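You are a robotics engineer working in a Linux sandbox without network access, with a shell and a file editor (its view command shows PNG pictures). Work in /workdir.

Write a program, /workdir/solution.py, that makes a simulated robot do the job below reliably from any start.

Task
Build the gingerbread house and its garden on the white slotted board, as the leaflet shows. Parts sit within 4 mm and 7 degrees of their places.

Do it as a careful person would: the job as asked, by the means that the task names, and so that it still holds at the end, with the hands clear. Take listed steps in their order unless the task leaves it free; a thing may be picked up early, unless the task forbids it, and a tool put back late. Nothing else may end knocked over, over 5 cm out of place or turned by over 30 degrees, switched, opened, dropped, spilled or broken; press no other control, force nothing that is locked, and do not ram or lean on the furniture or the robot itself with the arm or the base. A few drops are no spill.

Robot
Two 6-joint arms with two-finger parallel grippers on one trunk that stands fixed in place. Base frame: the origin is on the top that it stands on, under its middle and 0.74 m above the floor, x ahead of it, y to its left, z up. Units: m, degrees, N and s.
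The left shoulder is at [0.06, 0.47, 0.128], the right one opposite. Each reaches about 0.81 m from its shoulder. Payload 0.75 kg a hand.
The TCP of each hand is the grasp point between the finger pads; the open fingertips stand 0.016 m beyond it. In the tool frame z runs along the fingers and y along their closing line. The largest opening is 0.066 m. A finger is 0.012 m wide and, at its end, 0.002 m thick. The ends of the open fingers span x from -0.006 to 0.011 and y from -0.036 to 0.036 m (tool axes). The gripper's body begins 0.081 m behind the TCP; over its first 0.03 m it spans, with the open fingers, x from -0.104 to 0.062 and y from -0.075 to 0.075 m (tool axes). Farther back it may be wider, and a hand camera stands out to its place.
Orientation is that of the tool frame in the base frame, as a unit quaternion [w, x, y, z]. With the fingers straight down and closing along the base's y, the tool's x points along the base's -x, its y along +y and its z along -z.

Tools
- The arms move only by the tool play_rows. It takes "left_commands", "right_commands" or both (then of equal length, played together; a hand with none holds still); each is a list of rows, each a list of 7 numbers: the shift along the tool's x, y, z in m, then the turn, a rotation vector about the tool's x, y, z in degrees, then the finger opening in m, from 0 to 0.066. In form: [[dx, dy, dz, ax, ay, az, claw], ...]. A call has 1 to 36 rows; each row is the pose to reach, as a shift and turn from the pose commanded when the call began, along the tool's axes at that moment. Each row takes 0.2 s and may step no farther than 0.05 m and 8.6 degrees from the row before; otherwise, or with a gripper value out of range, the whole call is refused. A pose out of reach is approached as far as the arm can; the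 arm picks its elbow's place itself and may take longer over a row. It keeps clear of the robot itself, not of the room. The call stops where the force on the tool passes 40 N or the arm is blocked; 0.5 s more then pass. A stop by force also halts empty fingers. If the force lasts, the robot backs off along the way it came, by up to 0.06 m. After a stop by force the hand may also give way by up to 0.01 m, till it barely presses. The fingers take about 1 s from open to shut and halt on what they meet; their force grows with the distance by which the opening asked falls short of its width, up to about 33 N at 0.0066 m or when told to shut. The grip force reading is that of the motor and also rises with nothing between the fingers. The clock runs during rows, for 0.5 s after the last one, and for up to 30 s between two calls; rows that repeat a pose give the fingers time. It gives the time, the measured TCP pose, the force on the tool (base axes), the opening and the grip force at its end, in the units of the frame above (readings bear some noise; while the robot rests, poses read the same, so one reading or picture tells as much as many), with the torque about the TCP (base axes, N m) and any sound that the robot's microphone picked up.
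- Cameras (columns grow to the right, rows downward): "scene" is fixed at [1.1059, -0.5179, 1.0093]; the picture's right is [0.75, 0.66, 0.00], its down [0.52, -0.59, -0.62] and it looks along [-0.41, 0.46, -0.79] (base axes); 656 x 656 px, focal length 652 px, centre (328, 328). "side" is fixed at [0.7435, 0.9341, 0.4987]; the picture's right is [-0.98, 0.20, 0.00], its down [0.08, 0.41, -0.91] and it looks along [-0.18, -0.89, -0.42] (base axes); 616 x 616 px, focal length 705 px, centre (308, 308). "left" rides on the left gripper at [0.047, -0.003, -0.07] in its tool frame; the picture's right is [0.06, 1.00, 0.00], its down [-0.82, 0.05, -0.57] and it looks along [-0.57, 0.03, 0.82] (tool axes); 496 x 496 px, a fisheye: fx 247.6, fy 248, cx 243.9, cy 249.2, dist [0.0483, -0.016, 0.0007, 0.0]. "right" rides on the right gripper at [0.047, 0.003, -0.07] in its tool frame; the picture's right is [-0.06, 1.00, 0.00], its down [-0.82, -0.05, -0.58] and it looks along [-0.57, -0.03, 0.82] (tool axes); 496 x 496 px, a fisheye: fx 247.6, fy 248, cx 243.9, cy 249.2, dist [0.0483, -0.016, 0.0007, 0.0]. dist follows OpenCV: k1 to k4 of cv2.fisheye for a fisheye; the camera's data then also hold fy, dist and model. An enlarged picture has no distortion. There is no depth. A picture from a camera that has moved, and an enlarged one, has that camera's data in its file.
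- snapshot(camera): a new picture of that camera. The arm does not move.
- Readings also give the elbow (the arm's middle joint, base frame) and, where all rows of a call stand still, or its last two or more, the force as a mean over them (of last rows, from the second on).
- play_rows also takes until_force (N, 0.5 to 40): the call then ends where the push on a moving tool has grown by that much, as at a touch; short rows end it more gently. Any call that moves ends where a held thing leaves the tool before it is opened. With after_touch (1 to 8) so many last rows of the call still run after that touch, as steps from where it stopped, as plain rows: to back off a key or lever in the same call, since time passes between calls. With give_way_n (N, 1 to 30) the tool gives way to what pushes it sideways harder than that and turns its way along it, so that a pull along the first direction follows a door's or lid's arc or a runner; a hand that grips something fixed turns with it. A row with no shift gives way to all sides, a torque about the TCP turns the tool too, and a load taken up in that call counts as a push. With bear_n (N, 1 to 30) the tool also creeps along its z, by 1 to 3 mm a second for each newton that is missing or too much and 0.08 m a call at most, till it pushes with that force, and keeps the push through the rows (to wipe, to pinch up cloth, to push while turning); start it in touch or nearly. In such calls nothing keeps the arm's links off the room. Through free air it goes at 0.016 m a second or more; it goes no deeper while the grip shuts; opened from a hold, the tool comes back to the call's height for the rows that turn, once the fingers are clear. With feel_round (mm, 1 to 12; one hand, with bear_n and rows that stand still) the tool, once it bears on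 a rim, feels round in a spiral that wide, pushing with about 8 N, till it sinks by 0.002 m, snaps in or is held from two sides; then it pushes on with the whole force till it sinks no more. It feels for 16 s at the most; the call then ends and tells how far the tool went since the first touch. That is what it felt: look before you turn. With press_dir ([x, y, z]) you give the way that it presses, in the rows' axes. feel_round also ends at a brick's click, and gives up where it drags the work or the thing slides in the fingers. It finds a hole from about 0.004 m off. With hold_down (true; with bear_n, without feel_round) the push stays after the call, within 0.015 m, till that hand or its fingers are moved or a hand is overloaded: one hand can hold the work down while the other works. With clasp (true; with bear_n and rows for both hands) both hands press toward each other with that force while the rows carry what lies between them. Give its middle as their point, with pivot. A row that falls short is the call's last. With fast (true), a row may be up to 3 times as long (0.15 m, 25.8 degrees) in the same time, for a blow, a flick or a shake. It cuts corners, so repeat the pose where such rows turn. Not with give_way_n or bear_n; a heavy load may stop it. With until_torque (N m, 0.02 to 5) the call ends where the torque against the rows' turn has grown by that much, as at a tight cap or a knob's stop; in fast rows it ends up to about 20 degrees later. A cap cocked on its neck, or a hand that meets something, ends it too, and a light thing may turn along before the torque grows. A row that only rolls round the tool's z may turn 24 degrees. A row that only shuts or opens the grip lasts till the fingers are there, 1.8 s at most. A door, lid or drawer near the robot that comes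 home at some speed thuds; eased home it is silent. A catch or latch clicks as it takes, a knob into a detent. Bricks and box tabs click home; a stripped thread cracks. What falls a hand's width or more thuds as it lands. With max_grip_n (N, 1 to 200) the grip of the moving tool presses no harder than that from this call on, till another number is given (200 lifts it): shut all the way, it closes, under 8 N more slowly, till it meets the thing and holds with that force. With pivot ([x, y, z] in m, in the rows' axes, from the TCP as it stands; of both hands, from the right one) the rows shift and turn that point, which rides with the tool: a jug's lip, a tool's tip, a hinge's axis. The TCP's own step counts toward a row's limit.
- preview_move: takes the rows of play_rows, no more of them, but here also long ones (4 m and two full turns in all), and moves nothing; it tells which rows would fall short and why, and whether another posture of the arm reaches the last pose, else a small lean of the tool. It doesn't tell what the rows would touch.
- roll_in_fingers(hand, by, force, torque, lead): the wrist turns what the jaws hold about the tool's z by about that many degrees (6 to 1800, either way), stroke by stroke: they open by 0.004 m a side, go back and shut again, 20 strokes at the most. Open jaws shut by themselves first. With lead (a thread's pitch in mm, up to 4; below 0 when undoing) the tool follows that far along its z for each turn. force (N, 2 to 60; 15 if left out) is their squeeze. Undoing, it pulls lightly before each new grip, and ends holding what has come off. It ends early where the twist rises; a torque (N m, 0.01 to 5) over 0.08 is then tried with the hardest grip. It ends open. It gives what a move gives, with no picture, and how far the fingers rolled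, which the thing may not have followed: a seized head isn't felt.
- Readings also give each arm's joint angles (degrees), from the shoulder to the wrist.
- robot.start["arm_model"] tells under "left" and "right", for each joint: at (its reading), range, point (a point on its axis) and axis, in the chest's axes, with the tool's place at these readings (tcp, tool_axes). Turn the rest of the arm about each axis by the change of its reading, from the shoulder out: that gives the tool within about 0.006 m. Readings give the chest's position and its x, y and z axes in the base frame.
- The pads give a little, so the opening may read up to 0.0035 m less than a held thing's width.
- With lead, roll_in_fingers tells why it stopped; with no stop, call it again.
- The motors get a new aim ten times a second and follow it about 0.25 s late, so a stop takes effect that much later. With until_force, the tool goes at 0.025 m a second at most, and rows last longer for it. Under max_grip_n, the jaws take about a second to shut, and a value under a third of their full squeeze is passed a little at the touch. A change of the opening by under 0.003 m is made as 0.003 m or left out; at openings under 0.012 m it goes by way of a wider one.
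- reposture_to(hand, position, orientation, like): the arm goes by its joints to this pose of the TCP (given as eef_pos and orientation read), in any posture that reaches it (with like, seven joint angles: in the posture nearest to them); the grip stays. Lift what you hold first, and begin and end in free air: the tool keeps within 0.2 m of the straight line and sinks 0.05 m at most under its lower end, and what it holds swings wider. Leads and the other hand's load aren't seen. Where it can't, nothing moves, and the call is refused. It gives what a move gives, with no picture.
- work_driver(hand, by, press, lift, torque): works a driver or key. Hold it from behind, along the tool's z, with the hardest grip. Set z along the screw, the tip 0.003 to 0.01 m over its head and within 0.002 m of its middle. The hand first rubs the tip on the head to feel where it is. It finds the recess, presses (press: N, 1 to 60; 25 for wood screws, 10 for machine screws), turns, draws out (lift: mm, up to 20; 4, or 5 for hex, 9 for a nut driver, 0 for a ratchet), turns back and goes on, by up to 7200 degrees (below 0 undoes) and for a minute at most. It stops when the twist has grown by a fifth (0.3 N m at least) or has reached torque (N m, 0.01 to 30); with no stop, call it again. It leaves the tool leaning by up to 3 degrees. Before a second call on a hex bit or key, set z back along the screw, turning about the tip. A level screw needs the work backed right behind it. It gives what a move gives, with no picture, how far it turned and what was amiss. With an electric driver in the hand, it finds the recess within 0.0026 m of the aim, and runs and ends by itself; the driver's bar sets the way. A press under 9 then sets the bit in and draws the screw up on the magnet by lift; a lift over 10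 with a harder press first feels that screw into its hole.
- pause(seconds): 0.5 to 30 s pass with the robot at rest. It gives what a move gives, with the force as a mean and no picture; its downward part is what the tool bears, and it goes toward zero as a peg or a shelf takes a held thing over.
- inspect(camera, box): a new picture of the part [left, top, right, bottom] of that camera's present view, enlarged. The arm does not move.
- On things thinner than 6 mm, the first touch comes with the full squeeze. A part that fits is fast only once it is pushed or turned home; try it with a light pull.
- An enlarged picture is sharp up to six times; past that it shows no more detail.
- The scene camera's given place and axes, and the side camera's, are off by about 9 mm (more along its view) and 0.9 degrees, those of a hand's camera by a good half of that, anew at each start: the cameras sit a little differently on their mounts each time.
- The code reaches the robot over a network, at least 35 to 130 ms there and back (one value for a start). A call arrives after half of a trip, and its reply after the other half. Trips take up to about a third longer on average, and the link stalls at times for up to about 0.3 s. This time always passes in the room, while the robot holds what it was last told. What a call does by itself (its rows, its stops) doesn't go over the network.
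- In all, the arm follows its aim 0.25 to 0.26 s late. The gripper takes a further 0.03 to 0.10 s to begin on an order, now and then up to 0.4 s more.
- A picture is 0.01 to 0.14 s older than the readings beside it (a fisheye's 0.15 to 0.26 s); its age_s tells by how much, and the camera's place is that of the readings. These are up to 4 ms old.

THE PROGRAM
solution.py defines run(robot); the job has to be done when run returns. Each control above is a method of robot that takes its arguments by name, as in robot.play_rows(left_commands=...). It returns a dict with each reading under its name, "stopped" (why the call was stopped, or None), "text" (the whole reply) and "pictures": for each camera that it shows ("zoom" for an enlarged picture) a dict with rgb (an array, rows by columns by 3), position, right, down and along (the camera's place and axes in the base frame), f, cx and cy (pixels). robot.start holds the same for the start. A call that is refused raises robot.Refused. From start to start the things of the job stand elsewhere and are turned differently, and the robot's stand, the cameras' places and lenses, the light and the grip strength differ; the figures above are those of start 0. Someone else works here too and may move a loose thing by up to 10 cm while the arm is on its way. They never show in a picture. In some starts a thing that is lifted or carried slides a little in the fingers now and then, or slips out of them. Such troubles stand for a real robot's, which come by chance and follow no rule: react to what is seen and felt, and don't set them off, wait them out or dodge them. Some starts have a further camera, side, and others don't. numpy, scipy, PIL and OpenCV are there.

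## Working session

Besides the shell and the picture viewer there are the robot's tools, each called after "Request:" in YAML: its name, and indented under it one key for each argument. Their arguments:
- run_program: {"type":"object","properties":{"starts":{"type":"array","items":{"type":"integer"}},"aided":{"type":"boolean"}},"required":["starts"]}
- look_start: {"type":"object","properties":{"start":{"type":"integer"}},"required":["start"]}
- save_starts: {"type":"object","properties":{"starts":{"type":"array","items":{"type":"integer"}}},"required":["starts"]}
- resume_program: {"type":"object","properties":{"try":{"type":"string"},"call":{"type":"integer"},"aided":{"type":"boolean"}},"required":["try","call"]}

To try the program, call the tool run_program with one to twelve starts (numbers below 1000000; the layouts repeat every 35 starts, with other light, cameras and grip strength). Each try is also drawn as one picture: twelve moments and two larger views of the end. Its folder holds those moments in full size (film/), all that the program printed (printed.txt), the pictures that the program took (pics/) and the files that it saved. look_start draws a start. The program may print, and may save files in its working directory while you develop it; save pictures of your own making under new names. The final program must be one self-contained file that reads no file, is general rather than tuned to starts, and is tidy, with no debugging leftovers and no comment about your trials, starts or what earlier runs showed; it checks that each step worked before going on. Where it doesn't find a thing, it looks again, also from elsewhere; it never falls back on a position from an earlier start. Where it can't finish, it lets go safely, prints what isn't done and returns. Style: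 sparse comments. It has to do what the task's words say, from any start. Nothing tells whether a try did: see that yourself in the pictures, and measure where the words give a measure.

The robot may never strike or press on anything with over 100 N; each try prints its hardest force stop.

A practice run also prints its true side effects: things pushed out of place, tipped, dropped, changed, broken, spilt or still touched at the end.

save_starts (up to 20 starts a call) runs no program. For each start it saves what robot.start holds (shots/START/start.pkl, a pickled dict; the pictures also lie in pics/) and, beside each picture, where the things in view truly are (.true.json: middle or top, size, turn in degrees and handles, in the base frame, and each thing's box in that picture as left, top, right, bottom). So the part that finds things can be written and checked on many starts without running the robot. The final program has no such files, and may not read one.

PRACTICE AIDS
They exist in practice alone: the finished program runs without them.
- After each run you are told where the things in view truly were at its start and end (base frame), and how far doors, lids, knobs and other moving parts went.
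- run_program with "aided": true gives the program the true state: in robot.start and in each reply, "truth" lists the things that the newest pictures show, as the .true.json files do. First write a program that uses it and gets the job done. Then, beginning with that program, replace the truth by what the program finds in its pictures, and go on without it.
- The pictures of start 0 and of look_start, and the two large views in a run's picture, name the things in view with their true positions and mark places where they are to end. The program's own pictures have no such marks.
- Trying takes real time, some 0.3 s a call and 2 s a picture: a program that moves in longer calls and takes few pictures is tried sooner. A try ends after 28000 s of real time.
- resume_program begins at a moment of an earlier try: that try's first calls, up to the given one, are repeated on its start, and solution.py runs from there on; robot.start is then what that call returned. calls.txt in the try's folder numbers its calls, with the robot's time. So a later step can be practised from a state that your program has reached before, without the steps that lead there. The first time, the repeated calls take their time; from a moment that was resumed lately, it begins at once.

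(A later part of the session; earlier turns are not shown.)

```bash
cd /workdir && cat src/a_geom.py src/d_arm.py
```

```text
"""Builds the gingerbread house and its garden. Lengths are in mm, angles in radians."""
import functools
import itertools

import cv2
import numpy as np
from scipy.spatial import ConvexHull
from scipy.spatial.transform import Rotation

cv2.setNumThreads(1)
norm = np.linalg.norm
rad = np.radians
DEG = np.pi / 180
UP = np.array([0., 0, 1])


# ---------------------------------------------------------------- poses

def turn(axis, angle):
    i, j = ((1, 2), (2, 0), (0, 1))[axis]
    T = np.zeros(np.shape(angle) + (4, 4))
    T[..., axis, axis] = T[..., 3, 3] = 1
    T[..., i, i] = T[..., j, j] = np.cos(angle)
    T[..., j, i] = np.sin(angle)
    T[..., i, j] = -T[..., j, i]
    return T


def shift(x=0., y=0., z=0.):
    T = np.eye(4)
    T[:3, 3] = x, y, z
    return T


def at(x, y, z=0., yaw=0.):
    return shift(x, y, z) @ turn(2, rad(yaw))


def inv(T):
    I = np.zeros_like(T)
    I[..., :3, :3] = np.swapaxes(T[..., :3, :3], -1, -2)
    I[..., :3, 3:] = -I[..., :3, :3] @ T[..., :3, 3:]
    I[..., 3, 3] = 1
    return I


def apply(T, points):
    return np.asarray(points) @ np.swapaxes(T[..., :3, :3], -1, -2) + (T[:3, 3] if T.ndim == 2 else T[..., None, :3, 3])


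def from_twist(v):
    T = shift(*v[:3])
    T[:3, :3] = Rotation.from_rotvec(v[3:]).as_matrix()
    return T


def to_twist(T):
    return np.r_[T[:3, 3], Rotation.from_matrix(T[:3, :3]).as_rotvec()]


def about(point, T):
    return shift(*point) @ T @ shift(*-np.asarray(point, float))


def blend(A, B, k):
    return A @ from_twist(k * to_twist(inv(A) @ B))


def apart(A, B):
    v = to_twist(inv(A) @ B)
    return norm(v[:3]), norm(v[3:])


def unit(v):
    return v / np.maximum(norm(v, axis=-1, keepdims=True), 1e-12)


def wrap(a):
    return (a + np.pi) % (2 * np.pi) - np.pi


def spread(*sigma):
    """The covariance of a pose from its six deviations in mm and degrees."""
    return np.diag(np.square(np.multiply(sigma, [1, 1, 1, DEG, DEG, DEG])))


def adjoint(T):
    R = T[:3, :3]
    return np.block([[R, np.cross(T[:3, 3], R.T).T], [np.zeros((3, 3)), R]])


def yaw_of(T):
    return np.arctan2(T[1, 0], T[0, 0])


# ---------------------------------------------------------------- shapes

TEAL, WHITE, GINGER, GREEN, RED, PINK, BLUE, DARK, WOOD, CREAM = COLOURS = range(10)


class Shape:
    """A union of convex pieces, each given as (corner points, colour), with samples along its edges."""

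    def __init__(self, pieces, rims=(), ball=None, step=1.5, bevel=1., grain=4.):
        self.ball, self.bevel = ball, bevel
        self.pieces = [(np.array(p, float), ball[2] if c is None else c) for p, c in pieces]
        planes, edges = [], []
        for points, colour in pieces:
            faces, lines = self.facets(np.array(points, float))
            planes.append(faces)
            edges += [(*line, colour, False) for line in lines if colour is not None]
        for outline, z, colour in rims:
            for a, b in zip(outline, np.roll(outline, -1, 0)):
                edges.append((np.r_[a, z], np.r_[b, z], UP, unit(np.r_[a[1] - b[1], b[0] - a[0], 0]), colour, True))
        self.planes = np.vstack(planes).astype(np.float32)
        self.first = np.cumsum([0] + [len(p) for p in planes[:-1]])
        self.corners = np.vstack([p for p, _ in pieces]).astype(float)
        self.low, self.high = self.corners.min(0), self.corners.max(0)
        self.centre = (self.low + self.high) / 2
        self.radius = norm(self.corners - self.centre, axis=1).max()
        rows = []
        for a, b, n1, n2, colour, rim in edges:
            n = max(1, round(norm(b - a) / step))
            line = np.r_[unit(b - a), n1, n2, colour, rim, norm(b - a) / n]
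            rows.append(np.c_[a + np.outer((np.arange(n) + .5) / n, b - a), np.tile(line, (n, 1))])
        rows = np.vstack(rows)
        p, n1, n2 = rows[:, :3], rows[:, 6:9], rows[:, 9:12]
        buried = np.min([self.distance(p + .3 * unit(d)) for d in (n1 + n2, n1 - n2, n2 - n1)], 0) < 0
        self.edges = rows[~buried | (rows[:, 13] > 0)]
        cloud = np.vstack([self.corners, self.edges[self.edges[:, 13] == 0, :3]])
        self.cloud = cloud[np.unique(np.floor(cloud / grain + .31), axis=0, return_index=True)[1]]

    @staticmethod
    def facets(points):
        hull = ConvexHull(points)
        eq = hull.equations
        lines = []
        for i, neighbours in enumerate(hull.neighbors):
            for k, j in enumerate(neighbours):
                if i < j and eq[i, :3] @ eq[j, :3] < .9995:
                    a, b = points[np.delete(hull.simplices[i], k)]
                    lines.append((a, b, eq[i, :3], eq[j, :3]))
        return eq[np.unique(eq.round(3) + 0., axis=0, return_index=True)[1]], lines

    @functools.lru_cache(None)
    def skin(self, count):
        """Samples of the surface: point, normal, colour and area."""
        rows = []
        for points, colour in self.pieces:
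            hull = ConvexHull(points)
            for t, eq in zip(points[hull.simplices], hull.equations):
                rows.append(np.r_[t.ravel(), eq[:3], colour, norm(np.cross(t[1] - t[0], t[2] - t[0])) / 2])
        rows, i = np.array(rows), np.arange(count) + .5
        area = np.cumsum(rows[:, 13])
        rows = rows[np.searchsorted(area, i / count * area[-1])]
        a, b = i * .754878 % 1, i * .56984 % 1
        weights = np.c_[np.minimum(a, b), np.abs(a - b), 1 - np.maximum(a, b)]
        p = np.einsum('nk,nki->ni', weights, rows[:, :9].reshape(-1, 3, 3))
        return np.c_[p, rows[:, 9:13], np.full(count, area[-1] / count)][self.distance(p + .3 * rows[:, 9:12]) > 0]

    def heights(self, points):
        return points.astype(np.float32) @ self.planes[:, :3].T + self.planes[:, 3]

    def distance(self, points):
        return np.maximum.reduceat(self.heights(points), self.first, axis=-1).min(-1)

    def entry(self, points, eye, margin=0.):
        """For each piece, how far along the way from each point to the eye it is left (-1 if missed)."""
        b = self.heights(points) - margin
        slope = self.heights(eye) - margin - b
        t = -b / np.where(np.abs(slope) < 1e-6, 1e-6, slope)
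        enter = np.maximum.reduceat(np.where(slope <= -1e-6, t, 0), self.first, axis=1)
        leave = np.minimum.reduceat(np.where(slope > -1e-6, t, 1), self.first, axis=1)
        return np.where(np.maximum(enter, 0) < np.minimum(leave, 1), leave, -1)


def box(x, y, z):
    return list(itertools.product(*[(-v, v) if np.isscalar(v) else v for v in (x, y, z)]))


def arc(radius, z, first=-90, last=90):
    return [(radius * np.cos(a), z + radius * np.sin(a)) for a in rad(np.arange(first, last + 1, 15))]


def rod(radius, z0, z1):
    return [(x, y, z) for x, y in arc(radius, 0, 0, 345) for z in (z0, z1)]


def plate(colour, whole, paired=()):
    """An 8 mm biscuit from half outlines (x, z) that span its middle or stand on both sides of it."""
    pieces = [[(s * x, y, z) for x, z in half for s in (-1, 1) for y in (-4, 4)] for half in whole]
    pieces += [[(s * x, y, z) for x, z in half for y in (-4, 4)] for half in paired for s in (-1, 1)]
    return Shape([(p, colour) for p in pieces])


def lollipop(colour):
    ring = [(np.cos(a), np.sin(a)) for a in rad(np.arange(0, 360, 45))]
    ball = [(BALL * np.cos(e) * x, BALL * np.cos(e) * y, STICK + BALL * np.sin(e))
            for e in rad([-68, -23, 23, 68]) for x, y in ring]
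    return Shape([(rod(1.7, 0, 1) + rod(2.75, 2, STICK), WHITE), (ball, None)], ball=(np.array([0, 0, STICK]), BALL, colour))


def slotted(size, colour, seats, extra=()):
    rims = []
    for kind, T in seats:
        half = TAB.get(kind, 0) + .3
        if kind in TAB:
            rims.append((apply(T, [(-half, -4.3, 0), (half, -4.3, 0), (half, 4.3, 0), (-half, 4.3, 0)])[:, :2],
                         size[2], colour))
        elif not extra:
            rims.append((T[:2, 3] + np.array(arc(2.8, 0, 0, 345))[::2], size[2], colour))
    return Shape([(box(size[0] / 2, size[1] / 2, (5.5, size[2])), colour), *extra], rims, step=2., bevel=0., grain=8.)


BALL, STICK = 10.9, 51.
LOLLIPOPS = {'blue lollipop': BLUE, 'red lollipop': RED, 'green lollipop': GREEN}
TAB = {'wall': 30, 'gable': 45, 'door': 14, 'ridge': 59, 'notched tree': 15, 'pointed tree': 15,
       'snowman': 13, 'man': 13, 'fence': 25}
BOARD_TOP, RACK_TOP, FLOOR = 20., 14., 6.
HOUSE = at(-20, 35, FLOOR, 90)
ROOF = turn(0, rad(40)) @ shift(0, 31.5, 0)

# The leaflet's steps in order: each part and its place on the board.
STEPS = [
    ('wall', at(-59, 35, FLOOR, 90)), ('wall', at(19, 35, FLOOR, 90)),
    ('gable', at(-20, 80, FLOOR)), ('gable', at(-20, -10, FLOOR)),
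    ('door', at(-20, -22.7, FLOOR)),
    ('roof', HOUSE @ shift(0, -55, 66.5) @ ROOF), ('roof', HOUSE @ at(0, 55, 66.5, 180) @ ROOF),
    ('ridge', HOUSE @ shift(z=88)), ('chimney', HOUSE @ shift(z=117)),
    ('notched tree', at(95, 55, FLOOR)), ('pointed tree', at(95, 55, BOARD_TOP, 90)),
    ('snowman', at(106, -22, FLOOR)), ('man', at(52, -32, FLOOR)),
    ('blue lollipop', at(-115, 50, FLOOR)), ('red lollipop', at(-52, -52, FLOOR)),
    ('green lollipop', at(10, -52, FLOOR)),
    ('fence', at(-123, -45, FLOOR, 90)), ('fence', at(-90, -84, FLOOR)),
    ('fence', at(35, -84, FLOOR)), ('fence', at(98, -84, FLOOR))]
BOARD_SEATS = [(k, T) for k, T in STEPS if T[2, 3] == FLOOR]
RACK_SEATS = {
    'house rack': [(k, at(x, y, 5, 90)) for k, x, y in (
        ('wall', -40, -88), ('wall', -100, 88), ('gable', -40, 55), ('gable', -100, -55),
        ('door', 18, -112), ('ridge', 18, 65))],
    'garden rack': [(k, at(x, y, 5, 90)) for k, x, y in (
        ('notched tree', -80, -55), ('pointed tree', -80, 55), ('fence', 28, -82), ('man', 28, 0),
        ('snowman', 28, 80), ('fence', 82, -82), ('fence', 82, 0), ('fence', 82, 82),
        ('green lollipop', -26, -75), ('blue lollipop', -26, 0), ('red lollipop', -26, 75))]}

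SHAPES = {
    'board': slotted((270, 200, BOARD_TOP), WHITE, BOARD_SEATS),
    'house rack': slotted((270, 280, RACK_TOP), TEAL, RACK_SEATS['house rack']),
    'garden rack': slotted((220, 240, RACK_TOP), TEAL, RACK_SEATS['garden rack'],
                           [(box((-34, -18), (y - 8, y + 8), (10, 22)), TEAL) for y in (-75, 0, 75)]),
    'leaflet': Shape([([(x, y, z) for y in (-209, 209) for x, z in ((0, 0), (-150, 262), (-160, 0))], WHITE)],
                     step=3., bevel=0., grain=12.),
    'wall': plate(GINGER, [[(30, 0), (30, 20)], [(40, 14.3), (40, 72)]]),
    'gable': plate(GINGER, [[(45, 0), (45, 60)], [(45, 50.3), (57.3, 59.7), (55, 66.5), (22.2, 94)]],
                   [[(4.5, 90), (4.5, 100), (7.5, 103), (11.5, 103), (27, 90)],
                    [(57.3, 59.7), (64.5, 68.8), (60.7, 72), (51.5, 63.1)]]),
    'door': plate(DARK, [[(14, 0)] + arc(14, 44, 0)]),
    'ridge': plate(GINGER, [[(59, 6.3), (59, 38)], [(38, 0), (40, 2), (40, 10)]],
                   [[(52, 0), (50, 2), (50, 10), (59, 10), (59, 0)],
                    [(12.5, 30), (12.5, 40), (14.5, 42), (59, 42), (59, 30)]]),
    'notched tree': plate(GREEN, [[(15, 0), (15, 30)], [(30.5, 22), (17.3, 48.3)]],
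                          [[(4.5, 44), (25.5, 44), (14, 65.7), (4.5, 65.7)],
                           [(4.5, 60), (18.5, 65.7), (8.5, 83.5), (6.5, 83.5), (4.5, 81.5)]]),
    'pointed tree': plate(GREEN, [[(23.1, 35.3), (14.3, 52.5)], [(18.5, 52.5), (0, 82)]],
                          [[(6.5, 0), (4.5, 2), (4.5, 12), (15, 12), (15, 0)],
                           [(4.5, 8.5), (31, 8.5), (17.1, 35.3), (4.5, 35.3)],
                           [(4.5, 30.7), (25.5, 30.7), (20.7, 40), (4.5, 40)]]),
    'snowman': plate(CREAM, [[(13, 0), (13, 20)], arc(17, 29), arc(11, 53)]),
    'man': plate(GINGER, [[(13, 0), (13, 17), (8, 31)], [(8, 25), (8, 50)], [(8, 37.5), (19, 40), (21, 44), (19.5, 48), (8, 48.5)], arc(9.2, 57)]),
    'fence': plate(GINGER, [[(25, 0), (25, 36.5)]],
                   [[(x - 6.25, 36.5), (x, 43), (x + 6.25, 36.5), (x, 30)] for x in (6.25, 18.75)]),
    'roof': Shape([(box(59, 31.5, (0, 6)), GINGER), (rod(11, 4, 23.4), PINK)]),
    'chimney': Shape([(box(11, 11, (9, 28)), RED), (box(11, (4.5, 11), (0, 12)), RED),
                      (box(11, (-11, -4.5), (0, 12)), RED), (box(12, 12, (28, 33)), WHITE)]),
    **{kind: lollipop(colour) for kind, colour in LOLLIPOPS.items()}}


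def section(x0, x1, y0, y1, z):
    return box((x0, x1), (y0, y1), (z,))


# The gripper in its tool frame; the finger is the one on the +y side, shut.
KNUCKLE = section(-16.8, 17.3, 4.5, 20.6, -28)
FINGER_TIP = section(-1.2, 8.5, .1, 1.8, 15.5) + KNUCKLE
FINGER_ROOT = KNUCKLE + section(-21, 29, 6.2, 26, -44) + section(-24, 29, 7.7, 26, -58) + section(-16, 24, 8, 26, -78)
FINGERS = [Shape([(np.array(p) * [1, side, 1], DARK) for p in (FINGER_TIP, FINGER_ROOT)], bevel=0.) for side in (1, -1)]
PALM = [Shape([(box(*size), DARK)], step=8., grain=8.) for size in (
    ((46, 66), 8, (-88, -66)), ((-14, 26), 75, (-105, -73)), ((-28, 37), 27, (-215, -88)),
    ((-104, -50), 24, (-140, -92)), ((-50, -28), 15, (-135, -110)))]
LINKS = [Shape([(box(*size), DARK)], step=15., grain=15.) for size in (((-80, 25), 40, (0, 330)), (28, 35, (-20, 310)))]
PAD = np.array([3.7, 0, 12])


class Body:
    """A thing, a tool or a camera, posed in the frame of its parent."""

    def __init__(self, kind, T, parent=None, shape=None):
        self.kind, self.parent, self.shape = kind, parent, shape or SHAPES.get(kind)
        self.pivot = np.zeros(3) if self.shape is None else self.shape.centre
        self.T, self.cov, self.margin = T, np.zeros((6, 6)), .5

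    @property
    def T(self):
        return self.rel if self.parent is None else self.parent.T @ self.rel

    @T.setter
    def T(self, T):
        self.rel = T if self.parent is None else inv(self.parent.T) @ T

    @property
    def centre(self):
        return apply(self.T, self.shape.centre)

    def attach(self, parent):
        T, self.parent = self.T, parent
        self.T = T

    def doubt(self, *sigma, frame=None):
        A = np.eye(6) if frame is None else adjoint(inv(self.T @ shift(*self.pivot)) @ frame)
        self.cov = self.cov + A @ spread(*sigma) @ A.T

    def frozen(self):
        twin = Body(self.kind, self.T, None, self.shape)
        twin.margin = self.margin
        return twin

    def line(self):
        return [self] + ([] if self.parent is None else self.parent.line())

    def distance(self, points):
        return self.shape.distance(apply(inv(self.T), points))


# ---------------------------------------------------------------- arms

UPPER, FORE, HAND, CRANK = 305.85, 300.06, 199.72, rad(11.22)
LOWEST, HIGHEST = rad([-100, -80, 31, -150, 14, -170]), rad([100, 66, 150, 150, 120, 170])
STIFFNESS = np.array([183, 304, 416, 70, 94, 30])
DOWN = np.diag([-1., 1, -1, 1])


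class Interrupted(Exception):
    """Something went otherwise than planned; the step has to be looked at and planned again."""


class Missing(Interrupted):
    """A part is not where it was thought to be."""


def chain(q, upper=UPPER, fore=FORE):
    """The upper arm, forearm, wrist and tool as seen from the shoulder."""
    q = np.moveaxis(q, -1, 0)
    shoulder = turn(2, q[0]) @ turn(1, q[1] + CRANK)
    elbow = shoulder @ shift(z=upper) @ turn(1, q[2] - CRANK)
    wrist = elbow @ shift(z=fore) @ turn(2, q[3]) @ turn(1, q[4])
    return shoulder, elbow, wrist, wrist @ turn(2, q[5]) @ shift(z=HAND)


def solve(T, upper=UPPER, fore=FORE):
    x, y, z = np.moveaxis(T[..., :3, 3] - HAND * T[..., :3, 2], -1, 0)
    waist = np.arctan2(y, x)
    bend = np.arccos(np.clip((x * x + y * y + z * z - upper ** 2 - fore ** 2) / (2 * upper * fore), -1, 1))
    pitch = np.arctan2(np.hypot(x, y), z) - np.arctan2(fore * np.sin(bend), upper + fore * np.cos(bend))
    M = inv(turn(2, waist) @ turn(1, pitch + bend)) @ T
    return np.stack([waist, pitch - CRANK, bend + CRANK, np.arctan2(M[..., 1, 2], M[..., 0, 2]),
                     np.arccos(np.clip(M[..., 2, 2], -1, 1)), np.arctan2(M[..., 2, 1], -M[..., 2, 0])], -1)


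def strain(q):
    """The cost of a posture: it grows near the joints' limits and is infinite beyond them."""
    room = np.minimum(q - LOWEST, HIGHEST - q)
    cost = np.sum(np.clip(1 - room / rad([20, 20, 30, 70, 25, 15]), 0, 1) ** 2, -1) * 3
    return np.where(room.min(-1) < 0, np.inf, cost)


def torques(q, force=np.zeros(3)):
    """What the arm's weight asks of each joint (kg m), and what a force at the pads does (N m)."""
    shoulder, elbow, wrist, tool = chain(q)
    axes = np.array([UP, shoulder[:3, 1], elbow[:3, 1], elbow[:3, 2], wrist[:3, 1], wrist[:3, 2]])
    points = np.array([T[:3, 3] for T in (shoulder, shoulder, elbow, wrist, wrist, wrist)])
    levers = [np.cross(axes, p - points) / 1000 for p in (elbow[:3, 3], wrist[:3, 3], *apply(tool, [(-10, 0, -110), PAD]))]
    weight = sum(-m * lever[:, 2] * (np.arange(6) < n) for m, lever, n in zip((.6, .4, .7), levers, (2, 3, 6)))
    return weight, levers[3] @ force


class Arm:
    """One arm. It learns where its tool truly is, and how far its soft joints trail their commands."""

    def __init__(self, robot, name):
        self.robot, self.name, self.side = robot, name, 1 if name == 'left' else -1
        self.base = shift(60, 470 * self.side, 128)
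        # Errors of the joints' zeros, the base's place and tilt, the two long links and the tool's pose.
        self.error = np.zeros(19)
        self.error_cov = np.diag(np.r_[rad([1.2, 1.2, 1.2, 3, 3, 3]), 9, 9, 5, rad([.2, .2]), 2.5, 2.5,
                                       5, 5, 5, rad([.3, .3, .3])] ** 2)
        # For each joint: sag per torque, friction, friction per torque, and what these leave unexplained here.
        self.lag = rad([[0, 1.85, 1.6, 8, 6, 0], [.3, .22, .33, .13, .08, .3], [0, .8, .6, 0, 0, 0], [0] * 6]).T
        self.lag_cov = np.array([np.diag(s ** 2) for s in rad(
            [[0, .2, .3, 2, 2, 0], [.06, .12, .1, .04, .04, .06], [0, .25, .2, 0, 0, 0], [.05] * 6]).T])
        self.way, self.held, self.q = np.zeros(6), None, None
        self.tool = Body('tool', np.eye(4))
        self.fingers = [Body('finger', np.eye(4), self.tool, shape) for shape in FINGERS]
        self.palm = [Body('palm', np.eye(4), self.tool, shape) for shape in PALM]
        self.links = [Body('link', np.eye(4), None, shape) for shape in LINKS]
        for body in self.palm + self.links + self.fingers:
            body.margin = 1.5 if body in self.fingers else 6.
        self.read(robot.start)
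        self.opening = min(self.width, 66.)
        self.camera = Body('camera', camera_pose(robot.start['pictures'][name]), self.tool)
        self.camera.doubt(2.7, 2.7, 2.7, .3, .3, .3)
        self.resume(sagging=True)

    def poses(self, q, e=None):
        e = self.error if e is None else e
        base = self.base @ from_twist(np.r_[e[6:11], 0])
        upper, fore, _, tool = chain(q + e[:6], UPPER + e[11], FORE + e[12])
        return base @ upper, base @ fore, base @ tool @ from_twist(e[13:])

    def joints(self, T):
        """The joint readings at which the tool truly is at T."""
        e = self.error
        base = self.base @ from_twist(np.r_[e[6:11], 0])
        return solve(inv(base) @ T @ inv(from_twist(e[13:])), UPPER + e[11], FORE + e[12]) - e[:6]

    def locate(self, q):
        if self.q is not None:
            moved = min(norm((q - self.q) * [500, 500, 400, 200, 200, 100]) / 200, 1)
            self.error_cov[13:, 13:] += moved * spread(.4, .4, .4, .1, .1, .1)
        self.q = q
        self.links[0].T, self.links[1].T, self.tool.T = self.poses(q)

    def read(self, reply):
        self.reply = reply
        w, *xyz = reply[self.name + '_orientation']
        T = shift(*np.array(reply[self.name + '_eef_pos']) * 1000)
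        T[:3, :3] = Rotation.from_quat([*xyz, w]).as_matrix()
        self.locate(solve(inv(self.base) @ T))
        self.width = reply[self.name + '_grip_width'] * 1000
        for finger, side in zip(self.fingers, (1, -1)):
            finger.rel = shift(y=side * self.width / 2)

    def jacobian(self):
        steps = np.sqrt(np.diag(self.error_cov)) * .1
        I = inv(self.poses(self.q)[2])
        return np.array([to_twist(I @ self.poses(self.q, self.error + d)[2]) for d in np.diag(steps)]).T / steps

    def uncertainty(self):
        J = self.jacobian()
        return J @ self.error_cov @ J.T + spread(.2, .2, .2, .06, .06, .06)

    def learn(self, cov):
        """Takes in the tool's pose as a fit has left it."""
        prior = self.uncertainty()
        gain = self.error_cov @ self.jacobian().T @ np.linalg.inv(prior)
        seen = self.tool.T
        for _ in range(2):
            self.error += gain @ to_twist(inv(self.poses(self.q)[2]) @ seen)
        self.error_cov -= gain @ (prior - cov) @ gain.T
        self.locate(self.q)

    @staticmethod
    def terms(q, way):
        weight = torques(q)[0]
        return np.c_[weight, -way, -way * np.abs(weight), np.ones(6)]

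    def resume(self, sagging=False):
        """Guesses the commanded pose from the readings."""
        self.command = self.base @ chain(self.q - sagging * np.sum(self.lag * self.terms(self.q, 0 * self.way), 1))[3]
        self.aim, self.in_step = self.q, False

    def resync(self):
        x, y, z, w = Rotation.from_matrix(self.command[:3, :3]).as_quat()
        try:
            self.read(self.robot.reposture_to(hand=self.name, position=(self.command[:3, 3] / 1000).tolist(),
                                              orientation=[float(v) for v in (w, x, y, z)],
                                              like=list(self.reply[self.name + '_joint angles'])))
            self.in_step = True
        except self.robot.Refused as refusal:
            log('resync refused', refusal)  #D
            pass

    def send(self, commands, openings, **options):
        rows, last = [], self.command
        for T, opening in zip(commands, openings):
            far, turned = apart(last, T)
            n = int(max(far / 48, turned / rad(8.4))) + 1
            rows += [(blend(last, T, (i + 1) / n), opening) for i in range(n)]
            last = T
        for first in range(0, len(rows), 36):
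            part, I = rows[first:first + 36], inv(self.command)
            numbers = [np.r_[to_twist(I @ T) / [1000, 1000, 1000, DEG, DEG, DEG], np.clip(opening / 1000, 0, .066)].tolist()
                       for T, opening in part]
            self.read(self.robot.play_rows(**{self.name + '_commands': numbers}, **options))
            self.command, self.opening = part[-1]
            if self.reply['stopped']:
                log('STOPPED', self.reply['text'])  #D
                self.resume()
                raise Interrupted(self.reply['stopped'])

    def follow(self, path, opening=None, touching=False, force=np.zeros(3)):
        """Plays postures, one a row, leading each joint by its sag, its friction and the force it is to exert."""
        last, slid, commands = self.aim if touching else self.q, np.zeros(6), []
        for q in path:
            moving = np.abs(q - last) > rad(.04)
            way = np.where(moving, np.sign(q - last), self.way)
            slid = slid * (way == self.way) + moving * np.abs(q - last)
            last, self.way = np.where(moving, q, last), way
            terms = self.terms(q, way)
            commands.append(q - np.sum(self.lag * terms, 1) + torques(q, force)[1] / STIFFNESS)
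        self.aim, start = path[-1], self.q
        openings = np.broadcast_to(self.opening if opening is None else opening, len(path))
        self.send(self.base @ chain(np.array(commands))[3], openings)
        if not touching and self.in_step:
            log('LAG', self.name, *np.degrees(np.r_[start, path[-1], commands[-1], self.q, slid]).round(3).astype(str), *self.way, self.held is not None, level=3)  #D
            self.lag_cov[:, 3, 3] += rad(.015) ** 2 + rad(.05) ** 2 * np.minimum(np.abs(self.q - start) / rad(10), 1)
            lever = np.einsum('jab,jb->ja', self.lag_cov, terms)
            noise = rad([.1, .15, .3, .15, .25, .2]) * np.where(slid > rad(.4), 1, 4)
            gain = lever / (np.sum(lever * terms, 1) + noise ** 2)[:, None]
            self.lag += gain * np.clip(self.q - path[-1], -rad(.8), rad(.8))[:, None]
            self.lag_cov -= gain[:, :, None] * lever[:, None]
        log('  follow', len(path), 'dq', np.degrees(self.q - path[-1]), 'way', self.way.astype(int), 'dp', self.tool.T[:3, 3] - self.poses(path[-1])[2][:3, 3], 'F', self.reply[self.name + '_wrist_force'], level=2)  #D

    def timed(self, postures, pace):
        """Rows along these postures, easing in and out; pace is the longest step in mm."""
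        postures = np.array(postures)
        fine = np.vstack([np.linspace(a, b, 12, endpoint=False) for a, b in zip(postures, postures[1:])] + [postures[-1:]])
        T = self.poses(fine)[2]
        steps = inv(T[:-1]) @ T[1:]
        turned = np.arccos(np.clip((np.trace(steps, axis1=1, axis2=2) - 2) / 2, -1, 1))
        along = np.r_[0, np.cumsum(np.maximum(norm(steps[:, :3, 3], axis=1), turned * 270))] / pace
        n = int(along[-1] + 2)
        speed = np.minimum(np.minimum(np.arange(1, n + 1), np.arange(n, 0, -1) - .4) / 2, 1)
        marks = np.r_[np.cumsum(speed) / speed.sum(), 1] * along[-1]
        return np.array([np.interp(marks, along, joint) for joint in fine.T]).T

    def straight(self, start, poses):
        """Postures along straight lines from a posture through these poses."""
        path = [self.poses(start)[2]]
        for T in poses:
            last, n = path[-1], int(apart(path[-1], T)[0] / 12) + 1
            path += [blend(last, T, (i + 1) / n) for i in range(n)]
        q = self.joints(np.array(path))
        q[:, 5] = np.unwrap(np.r_[self.q[5], q[:, 5]])[1:]
        if np.any((q < LOWEST - rad(5)) | (q > HIGHEST + rad(4.5))):
            raise Interrupted('out of reach')
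        return q

    def move(self, *poses, pace=10., touching=False, **options):
        self.follow(self.timed(self.straight(self.aim if touching else self.q, poses), pace), touching=touching, **options)

    def carry(self, *poses, **options):
        """Moves the held thing through these poses."""
        self.move(*[T @ inv(self.held.rel) for T in poses], **options)

    def relax(self):
        """Takes the strain out of the joints where they stand."""
        self.way = np.zeros(6)
        self.aim = self.q
        self.follow([self.q], touching=True)

    def grip(self, opening, **options):
        self.send([self.command], [opening], **options)

    def view(self, shade=()):
        return View(self.robot.snapshot(camera=self.name)['pictures'][self.name], self.camera, shade)

    def calibrate(self):
        """Finds the camera's true place on the hand from the fingertips in its pictures."""
        for opening in (66, 14):
            self.grip(opening)
            free = {self.camera: self.camera.cov, **{f: spread(0, .5, 0, 0, 0, 0) for f in self.fingers}}
            fit = Fit([self.view()], self.fingers, free, self.fingers).search().refine()
            log('calibrate', self.name, fit.share(*self.fingers), self.camera.rel[:3, 3], [f.rel[1, 3] for f in self.fingers])  #D
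            if fit.share(*self.fingers) > .3:
                self.camera.cov = fit.covariance(self.camera) + spread(.5, .5, .5, .05, .05, .05)
            else:
                fit.undo()
```

```bash
cd /workdir && cat src/b_vision.py src/c_find.py
```

```text
# ---------------------------------------------------------------- vision

# Colour clusters: class, then mean and spread of log(R/G), log(B/G) and log brightness.
CLUSTERS = [
    (TEAL, -.26, -.24, 4.8, .06, .06, .4), (TEAL, -.25, -.3, 3.8, .09, .1, .45),
    (WHITE, .02, -.19, 5.35, .04, .08, .17), (WHITE, .07, -.31, 4.8, .045, .09, .4),
    (GINGER, .6, -1.17, 3.35, .09, .22, .3), (GINGER, .53, -.97, 4.4, .09, .19, .33), (GINGER, .44, -.75, 4.1, .08, .13, .55),
    (GREEN, -.38, -1.13, 3.5, .17, .24, .45), (GREEN, -.58, -1.0, 4.3, .14, .2, .4), (GREEN, -.18, -.75, 4.0, .11, .17, .55),
    (RED, .9, -.72, 3.4, .11, .14, .5), (RED, 1.22, -.62, 4.15, .17, .18, .5),
    (PINK, .5, -.15, 5.15, .13, .06, .17), (PINK, .75, -.35, 4.5, .1, .14, .33), (BLUE, -.45, .17, 4.4, .18, .12, .5),
    (DARK, .4, -.55, 2.65, .18, .2, .3), (DARK, .1, -.28, 3.1, .12, .15, .5),
    (WOOD, .23, -.45, 4.75, .05, .07, .3), (WOOD, .21, -.52, 4.0, .07, .11, .4), (CREAM, .13, -.41, 4.85, .055, .05, .35)]


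def lookup(image, u):
    flat = u.reshape(-1, 2).astype(np.float32)
    rows = -(-len(flat) // 1024)
    grid = np.resize(flat, (rows, 1024, 2))
    values = cv2.remap(image, grid, None, cv2.INTER_LINEAR, borderMode=cv2.BORDER_REPLICATE)
    return values.reshape(rows * 1024, -1)[:len(flat)].reshape(u.shape[:-1] + image.shape[2:])


def camera_pose(picture):
    T = shift(*np.array(picture['position']) * 1000)
    T[:3, :3] = Rotation.from_matrix(np.c_[picture['right'], picture['down'], picture['along']]).as_matrix()
    return T


class View:
    """A picture with its lens, the body that stands for its camera, and the parts of the robot that block it."""

    def __init__(self, picture, camera, shade=()):
        self.camera, self.shade = camera, list(shade)
        self.rgb = np.asarray(picture['rgb'], np.float32)
        self.size = np.array(self.rgb.shape[1::-1])
        self.f = np.array([picture['f'], picture.get('fy', picture['f'])])
        self.c = np.array([picture['cx'], picture['cy']]) - .5
        self.dist = picture['dist'] if picture.get('model') == 'fisheye' else None
        self.tone = np.sqrt(cv2.GaussianBlur(self.rgb, (0, 0), .5) + 4) * 16
        self.maps = {}

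    def project(self, points):
        p = apply(inv(self.camera.T), points)
        if self.dist is None:
            return p[..., :2] / np.maximum(p[..., 2:], 1e-3) * self.f + self.c
        r = norm(p[..., :2], axis=-1, keepdims=True) + 1e-9
        a = np.arctan2(r, p[..., 2:])
        a = np.minimum(a, 1.6)
        return p[..., :2] / r * a * np.polyval([*self.dist[::-1], 1], a * a) * self.f + self.c

    def rays(self, u):
        m = (np.asarray(u, float) - self.c) / self.f
        if self.dist is not None:
            a = r = norm(m, axis=-1, keepdims=True) + 1e-9
            for _ in range(5):
                a = r / np.polyval([*self.dist[::-1], 1], a * a)
            m = m / r * np.tan(np.minimum(a, 1.5))
        return unit(np.concatenate([m, np.ones_like(m[..., :1])], -1)) @ self.camera.T[:3, :3].T

    def on_plane(self, u, z):
        eye, d = self.camera.T[:3, 3], self.rays(u)
        return eye + d * (z - eye[2]) / np.minimum(d[..., 2:], -1e-3)

    def inside(self, u, border=4):
        ok = np.all((u > border) & (u < self.size - 1 - border), -1)
        return ok if self.dist is None else ok & (norm((u - self.c) / self.f, axis=-1) < 1.07)

    def colour(self, colour, blur=0):
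        """How much each pixel looks like this colour class."""
        if not self.maps:
            log = np.log(cv2.GaussianBlur(self.rgb, (0, 0), .6) + 6)
            r, g, b = cv2.split(log)
            features = r - g, b - g, (r + g + b) / 3
            like = np.zeros((len(COLOURS),) + r.shape, np.float32)
            for c, *numbers in CLUSTERS:
                d = 1 + sum(np.square((x - m) / s) for x, m, s in zip(features, numbers, numbers[3:])) / 5
                like[c] += 1 / (np.square(np.square(d)) * np.float32(np.prod(numbers[3:]) ** .5))
            total = like[:CREAM].sum(0) + 1e-3
            like[CREAM] /= like[CREAM] + total / 2
            like[:CREAM] /= total
            self.maps = {(c, 0): m for c, m in enumerate(like)}
        if (colour, blur) not in self.maps:
            self.maps[colour, blur] = cv2.GaussianBlur(self.maps[colour, 0], (0, 0), blur)
        return self.maps[colour, blur]

    def freeze(self):
        self.camera, self.shade = self.camera.frozen(), [body.frozen() for body in self.shade]
        return self

    def shaded(self):
        u = np.stack(np.meshgrid(*[np.arange(2., n, 4) for n in self.size]), -1)
        points = self.camera.T[:3, 3] + self.rays(u).reshape(-1, 3) * max(self.camera.T[2, 3] * 1.3, 200)
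        mask = self.hidden(points, []).reshape(u.shape[:2]).astype(np.uint8)
        return cv2.resize(mask, tuple(self.size), interpolation=cv2.INTER_NEAREST)

    def hidden(self, points, blockers, owner=None):
        eye = self.camera.T[:3, 3]
        ray = points - eye
        length = norm(ray, axis=1)
        out = np.zeros(len(points), bool)
        for body in blockers + self.shade:
            margin = 0 if body is owner else body.margin
            c = body.centre - eye
            along = np.clip(ray @ c / length, 0, length)
            near = np.flatnonzero(~out & (norm(ray * (along / length)[:, None] - c, axis=1) < body.shape.radius + margin))
            if len(near):
                I = inv(body.T)
                out[near] = body.shape.entry(apply(I, points[near]), apply(I, eye), margin).max(1) >= 0
        return out

    def edges(self, body, blockers, spacing):
        """Visible edge samples in the body's frame: point, direction, outward, colour, is outline."""
        shape, T = body.shape, body.T
        eye = apply(inv(T), self.camera.T[:3, 3])
        e = shape.edges
        sight = unit(eye - e[:, :3])
        f1, f2 = np.sum(sight * e[:, 6:9], 1), np.sum(sight * e[:, 9:12], 1)
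        rim = e[:, 13] > 0
        outline = np.where(rim, f1 > .15, (f1 > 0) != (f2 > 0))
        crease = (np.minimum(f1, f2) > .12) & (np.sum(e[:, 6:9] * e[:, 9:12], 1) < .8) & ~rim
        outward = np.where(rim[:, None], e[:, 9:12], unit(e[:, 6:9] + e[:, 9:12]))
        across = unit(np.cross(e[:, 3:6], sight))
        across *= np.sign(np.sum(across * outward, 1))[:, None]
        rounding = across - (e[:, 6:9] + e[:, 9:12]) / (1 + np.sum(e[:, 6:9] * e[:, 9:12], 1))[:, None]
        rows = np.c_[e[:, :3] + shape.bevel * rounding * outline[:, None], e[:, 3:6], outward, e[:, 12], outline, e[:, 14],
                     unit(e[:, 6:9] + e[:, 9:12] * ~rim[:, None]) * (.25 + shape.bevel * outline[:, None])]
        rows = rows[outline | crease]
        if shape.ball:
            centre, radius, colour = shape.ball
            axis, d = unit(eye - centre), norm(eye - centre)
            a = unit(np.cross(axis, [.3, .5, .8]))
            ring = np.array([np.cos(t) * a + np.sin(t) * np.cross(axis, a) for t in np.arange(48) * np.pi / 24])
            out = ring * np.sqrt(max(1 - (radius / d) ** 2, 0)) + axis * radius / d
            rows = np.vstack([rows, np.c_[centre + radius * out, np.cross(axis, ring), out,
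                                          np.tile([colour, 1, radius * np.pi / 24], (48, 1)), out * .5]])
        p = apply(T, rows[:, :3])
        u = self.project(p)
        pixels = norm(self.project(p + rows[:, 3:6] @ T[:3, :3].T * .1) - u, axis=1) * 10 * rows[:, 11]
        keep = self.inside(u) & ((np.arange(len(u)) * .618034) % 1 < pixels / spacing)
        rows = rows[keep]
        return rows[~self.hidden(apply(T, rows[:, :3] + rows[:, 12:15]), blockers, body), :11]


class Fit:
    """Moves the free bodies so that the edges of the shown ones match the pictures.

    free maps each body to the covariance of its pose about its pivot.
    """

    def __init__(self, views, shown, free, blockers, spacing=4.):
        self.views, self.shown, self.blockers, self.spacing = views, shown, blockers, spacing
        self.free = list(free)
        self.start = [body.rel for body in free]
        self.root = np.zeros((6 * len(free),) * 2)
        for i, cov in enumerate(free.values()):
            values, axes = np.linalg.eigh(cov)
            self.root[6 * i:6 * i + 6, 6 * i:6 * i + 6] = axes * np.sqrt(np.maximum(values, 0))
        self.root = self.root[:, norm(self.root, axis=0) > 1e-5]
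        self.x = np.zeros(self.root.shape[1])
        self.cov = np.eye(len(self.x))
        self.matched, self.seen = {}, {}
        self.sample()

    def sample(self):
        self.sets = [(view, body, rows) for view in self.views for body in self.shown
                     for rows in [view.edges(body, self.blockers, self.spacing)] if len(rows)]

    def set(self, x, chosen=slice(None)):
        self.x = self.x.copy()
        self.x[chosen] = x
        for body, rel, v in zip(self.free, self.start, (self.root @ self.x).reshape(-1, 6)):
            body.rel = rel @ about(body.pivot, from_twist(v))

    def linear(self):
        """Pixels, outward normals, pixel Jacobians and pixels per mm of all samples."""
        out = []
        for view, body, rows in self.sets:
            T = body.T
            p = apply(T, rows[:, :3])
            u = view.project(p[:, None] + np.r_[np.zeros((1, 3)), np.eye(3) * .05])
            u, dp = u[:, 0], (u[:, 1:] - u[:, :1]).transpose(0, 2, 1) * 20
            t = unit(np.einsum('nij,nj->ni', dp, rows[:, 3:6] @ T[:3, :3].T))
            n = t[:, ::-1] * [1, -1]
            n *= np.where(np.einsum('ni,nij,nj->n', n, dp, rows[:, 6:9] @ T[:3, :3].T) < 0, -1, 1)[:, None]
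            J = np.zeros((len(p), 2, len(self.root)))
            for i, node in enumerate(self.free):
                sign = (node in body.line()) - (node in view.camera.line())
                if sign:
                    N = node.T
                    d = dp @ N[:3, :3] * sign
                    J[..., 6 * i:6 * i + 3] = d
                    J[..., 6 * i + 3:6 * i + 6] = np.cross((apply(inv(N), p) - node.pivot)[:, None], d)
            out.append((u, n, J @ self.root, norm(dp, axis=(1, 2)) / 1.41))
        return [np.concatenate(part) for part in zip(*out)]

    def groups(self, shown):
        """Indices of the outline samples of each view and colour."""
        found, first = {}, 0
        for view, body, rows in self.sets:
            for colour in np.unique(rows[:, 9]).astype(int) if body in shown else ():
                index = first + np.flatnonzero((rows[:, 9] == colour) & (rows[:, 10] > 0))
                found[view, colour] = np.r_[found.get((view, colour), index[:0]), index]
            first += len(rows)
        return {key: index for key, index in found.items() if len(index)}

    def search(self, moved=None, shown=None, tries=240):
        """Coarse stage: a shrinking random search for the pose whose outlines enclose the right colours."""
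        rng = np.random.default_rng(len(self.x))
        chosen = np.flatnonzero(np.abs(self.root[np.repeat([b in (moved or self.free) for b in self.free], 6)]).sum(0))
        block = np.ix_(chosen, chosen)
        mean, cov, one = self.x[chosen], self.cov[block], np.eye(len(chosen))
        for stage in range(15):
            if stage % 4 == 0:
                if stage:
                    self.set(mean, chosen)
                    self.sample()
                base, groups = mean, self.groups(shown or self.shown)
                if not groups:
                    return self
                u, n, J, _ = self.linear()
                stride = 1 + sum(map(len, groups.values())) // 260
                groups, J = {key: index[::stride] for key, index in groups.items()}, J[..., chosen]
                Jn = np.einsum('ni,nid->nd', n, J)[np.concatenate(list(groups.values()))]
            width = np.sqrt(np.mean(np.sum(Jn @ cov * Jn, 1)))
            if width < (.7 if stage else 1.5):
                break
            blur = int(2 ** np.clip(np.round(np.log2(width * .3)), 0, 3))
            x = mean + rng.standard_normal((tries, len(mean))) @ np.linalg.cholesky(cov + 1e-9 * one).T
            x[0] = mean
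            score = -.4 * np.sum(x * x, 1)
            for (view, colour), index in groups.items():
                w = u[index] + np.einsum('nid,kd->kni', J[index], x - base, optimize=True)
                image, d = view.colour(colour, blur), n[index] * blur * 1.6
                score += (lookup(image, w - d) - lookup(image, w + d)).sum(1) * stride
            best = x[np.argsort(-score)[:tries // 10]]
            weights = np.linspace(1, .1, len(best))
            step = best - mean
            mean = np.average(best, 0, weights)
            cov = .25 * cov + .6 * np.cov(best.T, aweights=weights).reshape(cov.shape) + .1 * step.T @ step / len(best)
        if stage:
            self.set(mean, chosen)
            self.cov[block] = np.linalg.inv(np.linalg.inv(9 * cov + 1e-9 * one) + one)
            self.sample()
        return self

    def refine(self, rounds=5):
        """Fine stage: pairs each sample with a nearby colour step and solves for the poses."""
        reach = np.arange(-7, 8.)
        for k in range(rounds):
            if not self.sets:
                return self
            if k == 2:
                self.sample()
                if not self.sets:
                    return self
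            u, n, J, scale = self.linear()
            J = np.einsum('ni,nid->nd', n, J)
            w = u[:, None] + reach[:, None] * n[:, None]
            side = (n[:, ::-1] * [1, -1])[:, None]
            profile, first = np.zeros(w.shape[:2] + (3,), np.float32), 0
            for view, _, rows in self.sets:
                i = slice(first, first + len(rows))
                profile[i] = sum(lookup(view.tone, w[i] + s * side[i]) for s in (-1, 0, 1)) / 3
                first += len(rows)
            slope = norm(profile[:, 2:] - profile[:, :-2], axis=2)
            a, b, c = slope[:, :-2], slope[:, 1:-1], slope[:, 2:]
            offset = reach[2:-2] + np.clip(.5 * (a - c) / np.minimum(a - 2 * b + c, -1e-6), -.5, .5)
            strength = np.where((b > a) & (b >= c) & (b > 7), b / (b + 25), 0)
            outline = np.zeros(len(u), bool)
            for (view, colour), index in self.groups(self.shown).items():
                like = lookup(view.colour(colour), w[index])
                strength[index] *= np.clip(.45 + like[:, :-4] - .7 * like[:, 4:], .12, 1.2)
                outline[index] = True
            noise = np.hypot(.45, .15 * scale) * np.where(outline, 1, 1.6)
            width = np.hypot(noise * 1.6, np.sqrt(np.sum(J @ self.cov * J, 1)) + 2 * .4 ** k)
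            merit = strength / (1 + (offset / width[:, None]) ** 2) ** 1.5
            pick = merit.argmax(1)
            r, sure = offset[np.arange(len(u)), pick], strength[np.arange(len(u)), pick]
            x = self.x
            for j in range(4):
                miss = (r - J @ (x - self.x)) / np.hypot(noise * 1.5, width * .5 ** j)
                weight = np.minimum(sure * 2, 1) / (1 + miss ** 2) ** 2 / noise ** 2 * self.spacing / 12
                information = J.T * weight @ J
                x = np.linalg.solve(information + np.eye(len(x)), J.T * weight @ (r + J @ self.x))
            hit = (sure > .1) & (np.abs(r - J @ (x - self.x)) < 2 * noise)
            self.cov = np.linalg.inv(information + np.eye(len(x)))
            self.set(x)
        self.matched, self.seen, first = {}, {}, 0
        for _, body, rows in self.sets:
            i = slice(first, first + len(rows))
            self.seen[body] = self.seen.get(body, 0) + outline[i].sum()
            self.matched[body] = self.matched.get(body, 0) + (hit & outline)[i].sum()
            first += len(rows)
        self.residual = u, n, r, hit  #D
        return self

    def share(self, *bodies):
        """The part of these bodies' visible outlines that was found in the pictures."""
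        return sum(self.matched.get(b, 0) for b in bodies) / (sum(self.seen.get(b, 0) for b in bodies) + 3)

    def covariance(self, body):
        root = self.root[6 * self.free.index(body):][:6]
        return root @ self.cov @ root.T

    def undo(self):
        self.set(0 * self.x)


# ---------------------------------------------------------------- finding things anywhere

BASES = ('board', 'house rack', 'garden rack')
REGION = np.array([(130, -700), (790, 720)])


def rests(kind):
    """The attitudes in which a thing may be found."""
    if kind in TAB:
        return [np.eye(4), turn(0, rad(90))]
    if kind in LOLLIPOPS:
        return [turn(1, rad(a)) for a in (0, 25, 45, 60, 72, 81, 90, 100, 115, 135)]
    if kind == 'chimney':
        return [np.eye(4), turn(0, rad(90)), turn(1, rad(90)), turn(0, np.pi)]
    return [np.eye(4), turn(0, rad(140)), turn(1, rad(160))] if kind == 'roof' else [np.eye(4)]


def gaps(shape, poses, others):
    """Clearance between a shape at each of these poses and the other bodies or the table."""
    p = apply(poses, shape.cloud[::1 + len(shape.cloud) // 60])
    least = apply(poses, shape.corners)[..., 2].min(1)
    centres = apply(poses, shape.centre[None])[:, 0]
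    for other in others:
        near = other.distance(centres) < shape.radius + 5
        if near.any():
            least[near] = np.minimum(least[near], other.distance(p[near]).min(1))
    return least


class Evidence:
    """For each colour, where a picture shows it although no known thing accounts for it."""

    def __init__(self, view, known):
        self.view, self.maps = view, {}
        size = tuple(view.size[::-1])
        self.taken, self.covered = np.zeros((len(COLOURS),) + size, np.uint8), view.shaded.copy()
        for body in known:
            for points, colour in body.shape.pieces:
                flat = body.kind in BASES + ('leaflet',)
                u = view.project(apply(body.T, body.shape.cloud if flat and len(body.shape.pieces) == 1 else points))
                hull = cv2.convexHull(np.clip(u, -9000, 9000).round().astype(np.int32))
                for image in [self.taken[colour]] + [self.covered] * (not flat):
                    cv2.fillConvexPoly(image, hull, 1)
                    cv2.polylines(image, [hull], True, 1, 3)

    def map(self, colour):
        if colour not in self.maps:
            like = self.view.colour(colour)
            self.maps[colour] = like * (1 - self.taken[colour]) - .6 * (1 - like) * (1 - self.covered)
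        return self.maps[colour]

    def peaks(self, colour, radius, count):
        """Pixels at the middle of the strongest blobs of about this size (mm) over the table."""
        view = self.view
        u = np.stack(np.meshgrid(*[np.arange(0, n, 2.) for n in view.size]), -1)
        p = view.on_plane(u, 20)
        size = radius * view.f[0] / 2 / norm(p - view.camera.T[:3, 3], axis=-1)
        valid = view.inside(u, 1) & np.all((p[..., :2] > REGION[0]) & (p[..., :2] < REGION[1]), -1)
        level = np.clip(np.round(np.log2(size * .6) * 2), 0, 9)
        small, value = np.maximum(self.map(colour), 0)[::2, ::2] * valid, np.zeros(valid.shape)
        for k in np.unique(level[valid]):
            value[valid & (level == k)] = cv2.GaussianBlur(small, (0, 0), 2 ** (k / 2))[valid & (level == k)]
        found = []
        while len(found) < count and value.max() > .1:
            i = np.unravel_index(value.argmax(), value.shape)
            found.append(u[i])
            value[norm(u - u[i], axis=-1) < 2.4 * size[i]] = 0
        return found

    def score(self, poses, skin):
        """The area of the right colour, less that of a wrong one, and the area in view."""
        p = apply(poses, skin[:, :3])
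        normal = skin[:, 3:6] @ np.swapaxes(poses[:, :3, :3], 1, 2)
        u = self.view.project(p)
        area = np.maximum(np.sum(normal * unit(self.view.camera.T[:3, 3] - p), -1), 0) * skin[:, 7] * self.view.inside(u, 1)
        total = 0
        for colour in np.unique(skin[:, 6]).astype(int):
            i = skin[:, 6] == colour
            total = total + np.sum(area[:, i] * lookup(self.map(colour), u[:, i]), 1)
        return np.array([total, area.sum(1)])


def colour_match(body, views, known):
    score, area = sum(Evidence(view, known).score(body.T[None], body.shape.skin(700)) for view in views)
    return score[0] / (area[0] + 1)


def propose(kind, views, known, count=3):
    """Poses in which a thing of this kind would explain the pictures, best first, each with its quality."""
    shape, rng = SHAPES[kind], np.random.default_rng(0)
    large = kind in BASES + ('leaflet',)
    evidence = [Evidence(view, known) for view in views]
    middle = shape.ball[0] if shape.ball else shape.centre
    key, radius = shape.ball[:0:-1] if shape.ball else (shape.pieces[0][1], shape.radius * .5)
    skins = [shape.skin(n) for n in (120, 700)]
    for k, T in RACK_SEATS.get(kind, ()):
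        if k in TAB:
            skins = [np.vstack([s, np.c_[apply(T, t[:, :3]), t[:, 3:6] @ T[:3, :3].T, t[:, 6:]]])
                     for s, t in zip(skins, (SHAPES[k].skin(14), SHAPES[k].skin(50)))]
    solid = [b for b in known if b.kind in SHAPES]

    def merit(poses, skin, lawful=True):
        score, area = sum(e.score(poses, skin) for e in evidence)
        if lawful and not large:
            score = score - area * np.minimum(.04 * np.maximum(np.abs(gaps(shape, poses, solid)) - 1.5, 0), .6)
        return score, score / (area + 1)

    attitudes = np.array([turn(2, a) @ R for R in rests(kind) for a in rad(np.arange(0, 360, 12))])
    offsets = apply(attitudes, middle[None])[:, 0]
    heights = offsets[:, 2] - apply(attitudes, shape.corners)[..., 2].min(1)
    levels, stray = ([0, 5, 14, 20, 28], 0) if shape.ball else ([0] * 60, .45) if large else ([0, 14, 20] * 5, .4)
    seeds, spots = [], []
    for e in evidence:
        for u in e.peaks(key, radius, 3):
            spot = e.view.on_plane(u, 20)
            if any(norm(spot - s) < .6 * radius for s in spots):
                continue
            spots.append(spot)
            poses = np.tile(attitudes, (len(levels), 1, 1))
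            z = np.add.outer(levels, heights).reshape(-1, 1)
            poses[:, :3, 3] = e.view.on_plane(u[None], z) - np.tile(offsets, (len(levels), 1))
            poses[:, :2, 3] += rng.standard_normal((len(poses), 2)) * radius * stray
            poses = poses[np.argsort(-merit(poses, skins[0], False)[0])[:120]]
            score = merit(poses, skins[1])[0]
            for _ in range(4 if large else 2):
                seeds.append((score.max(), poses[score.argmax()]))
                score[np.sum(poses[:, :3, :3] * seeds[-1][1][:3, :3], (1, 2)) > 2.6] = -np.inf
    found = []
    for _, T in sorted(seeds, key=lambda s: -s[0])[:2 * count + 2]:
        width = np.array([radius * .2, radius * .2, 3 * (not large), .1 * (not large), .1 * (not large), .15])
        for k in range(7):
            v = rng.standard_normal((50, 6)) * width * .68 ** k
            v[0] = 0
            c = apply(T, middle)
            moves = np.tile(np.eye(4), (len(v), 1, 1))
            moves[:, :3, :3] = Rotation.from_rotvec(v[:, 3:]).as_matrix()
            moves[:, :3, 3] = c + v[:, :3] - moves[:, :3, :3] @ c
            score, quality = merit(moves @ T, skins[1])
            T = moves[score.argmax()] @ T
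        found.append((score.max(), quality[score.argmax()], T))
    return [(T, quality) for _, quality, T in sorted(found, key=lambda f: -f[0])[:count]]
```

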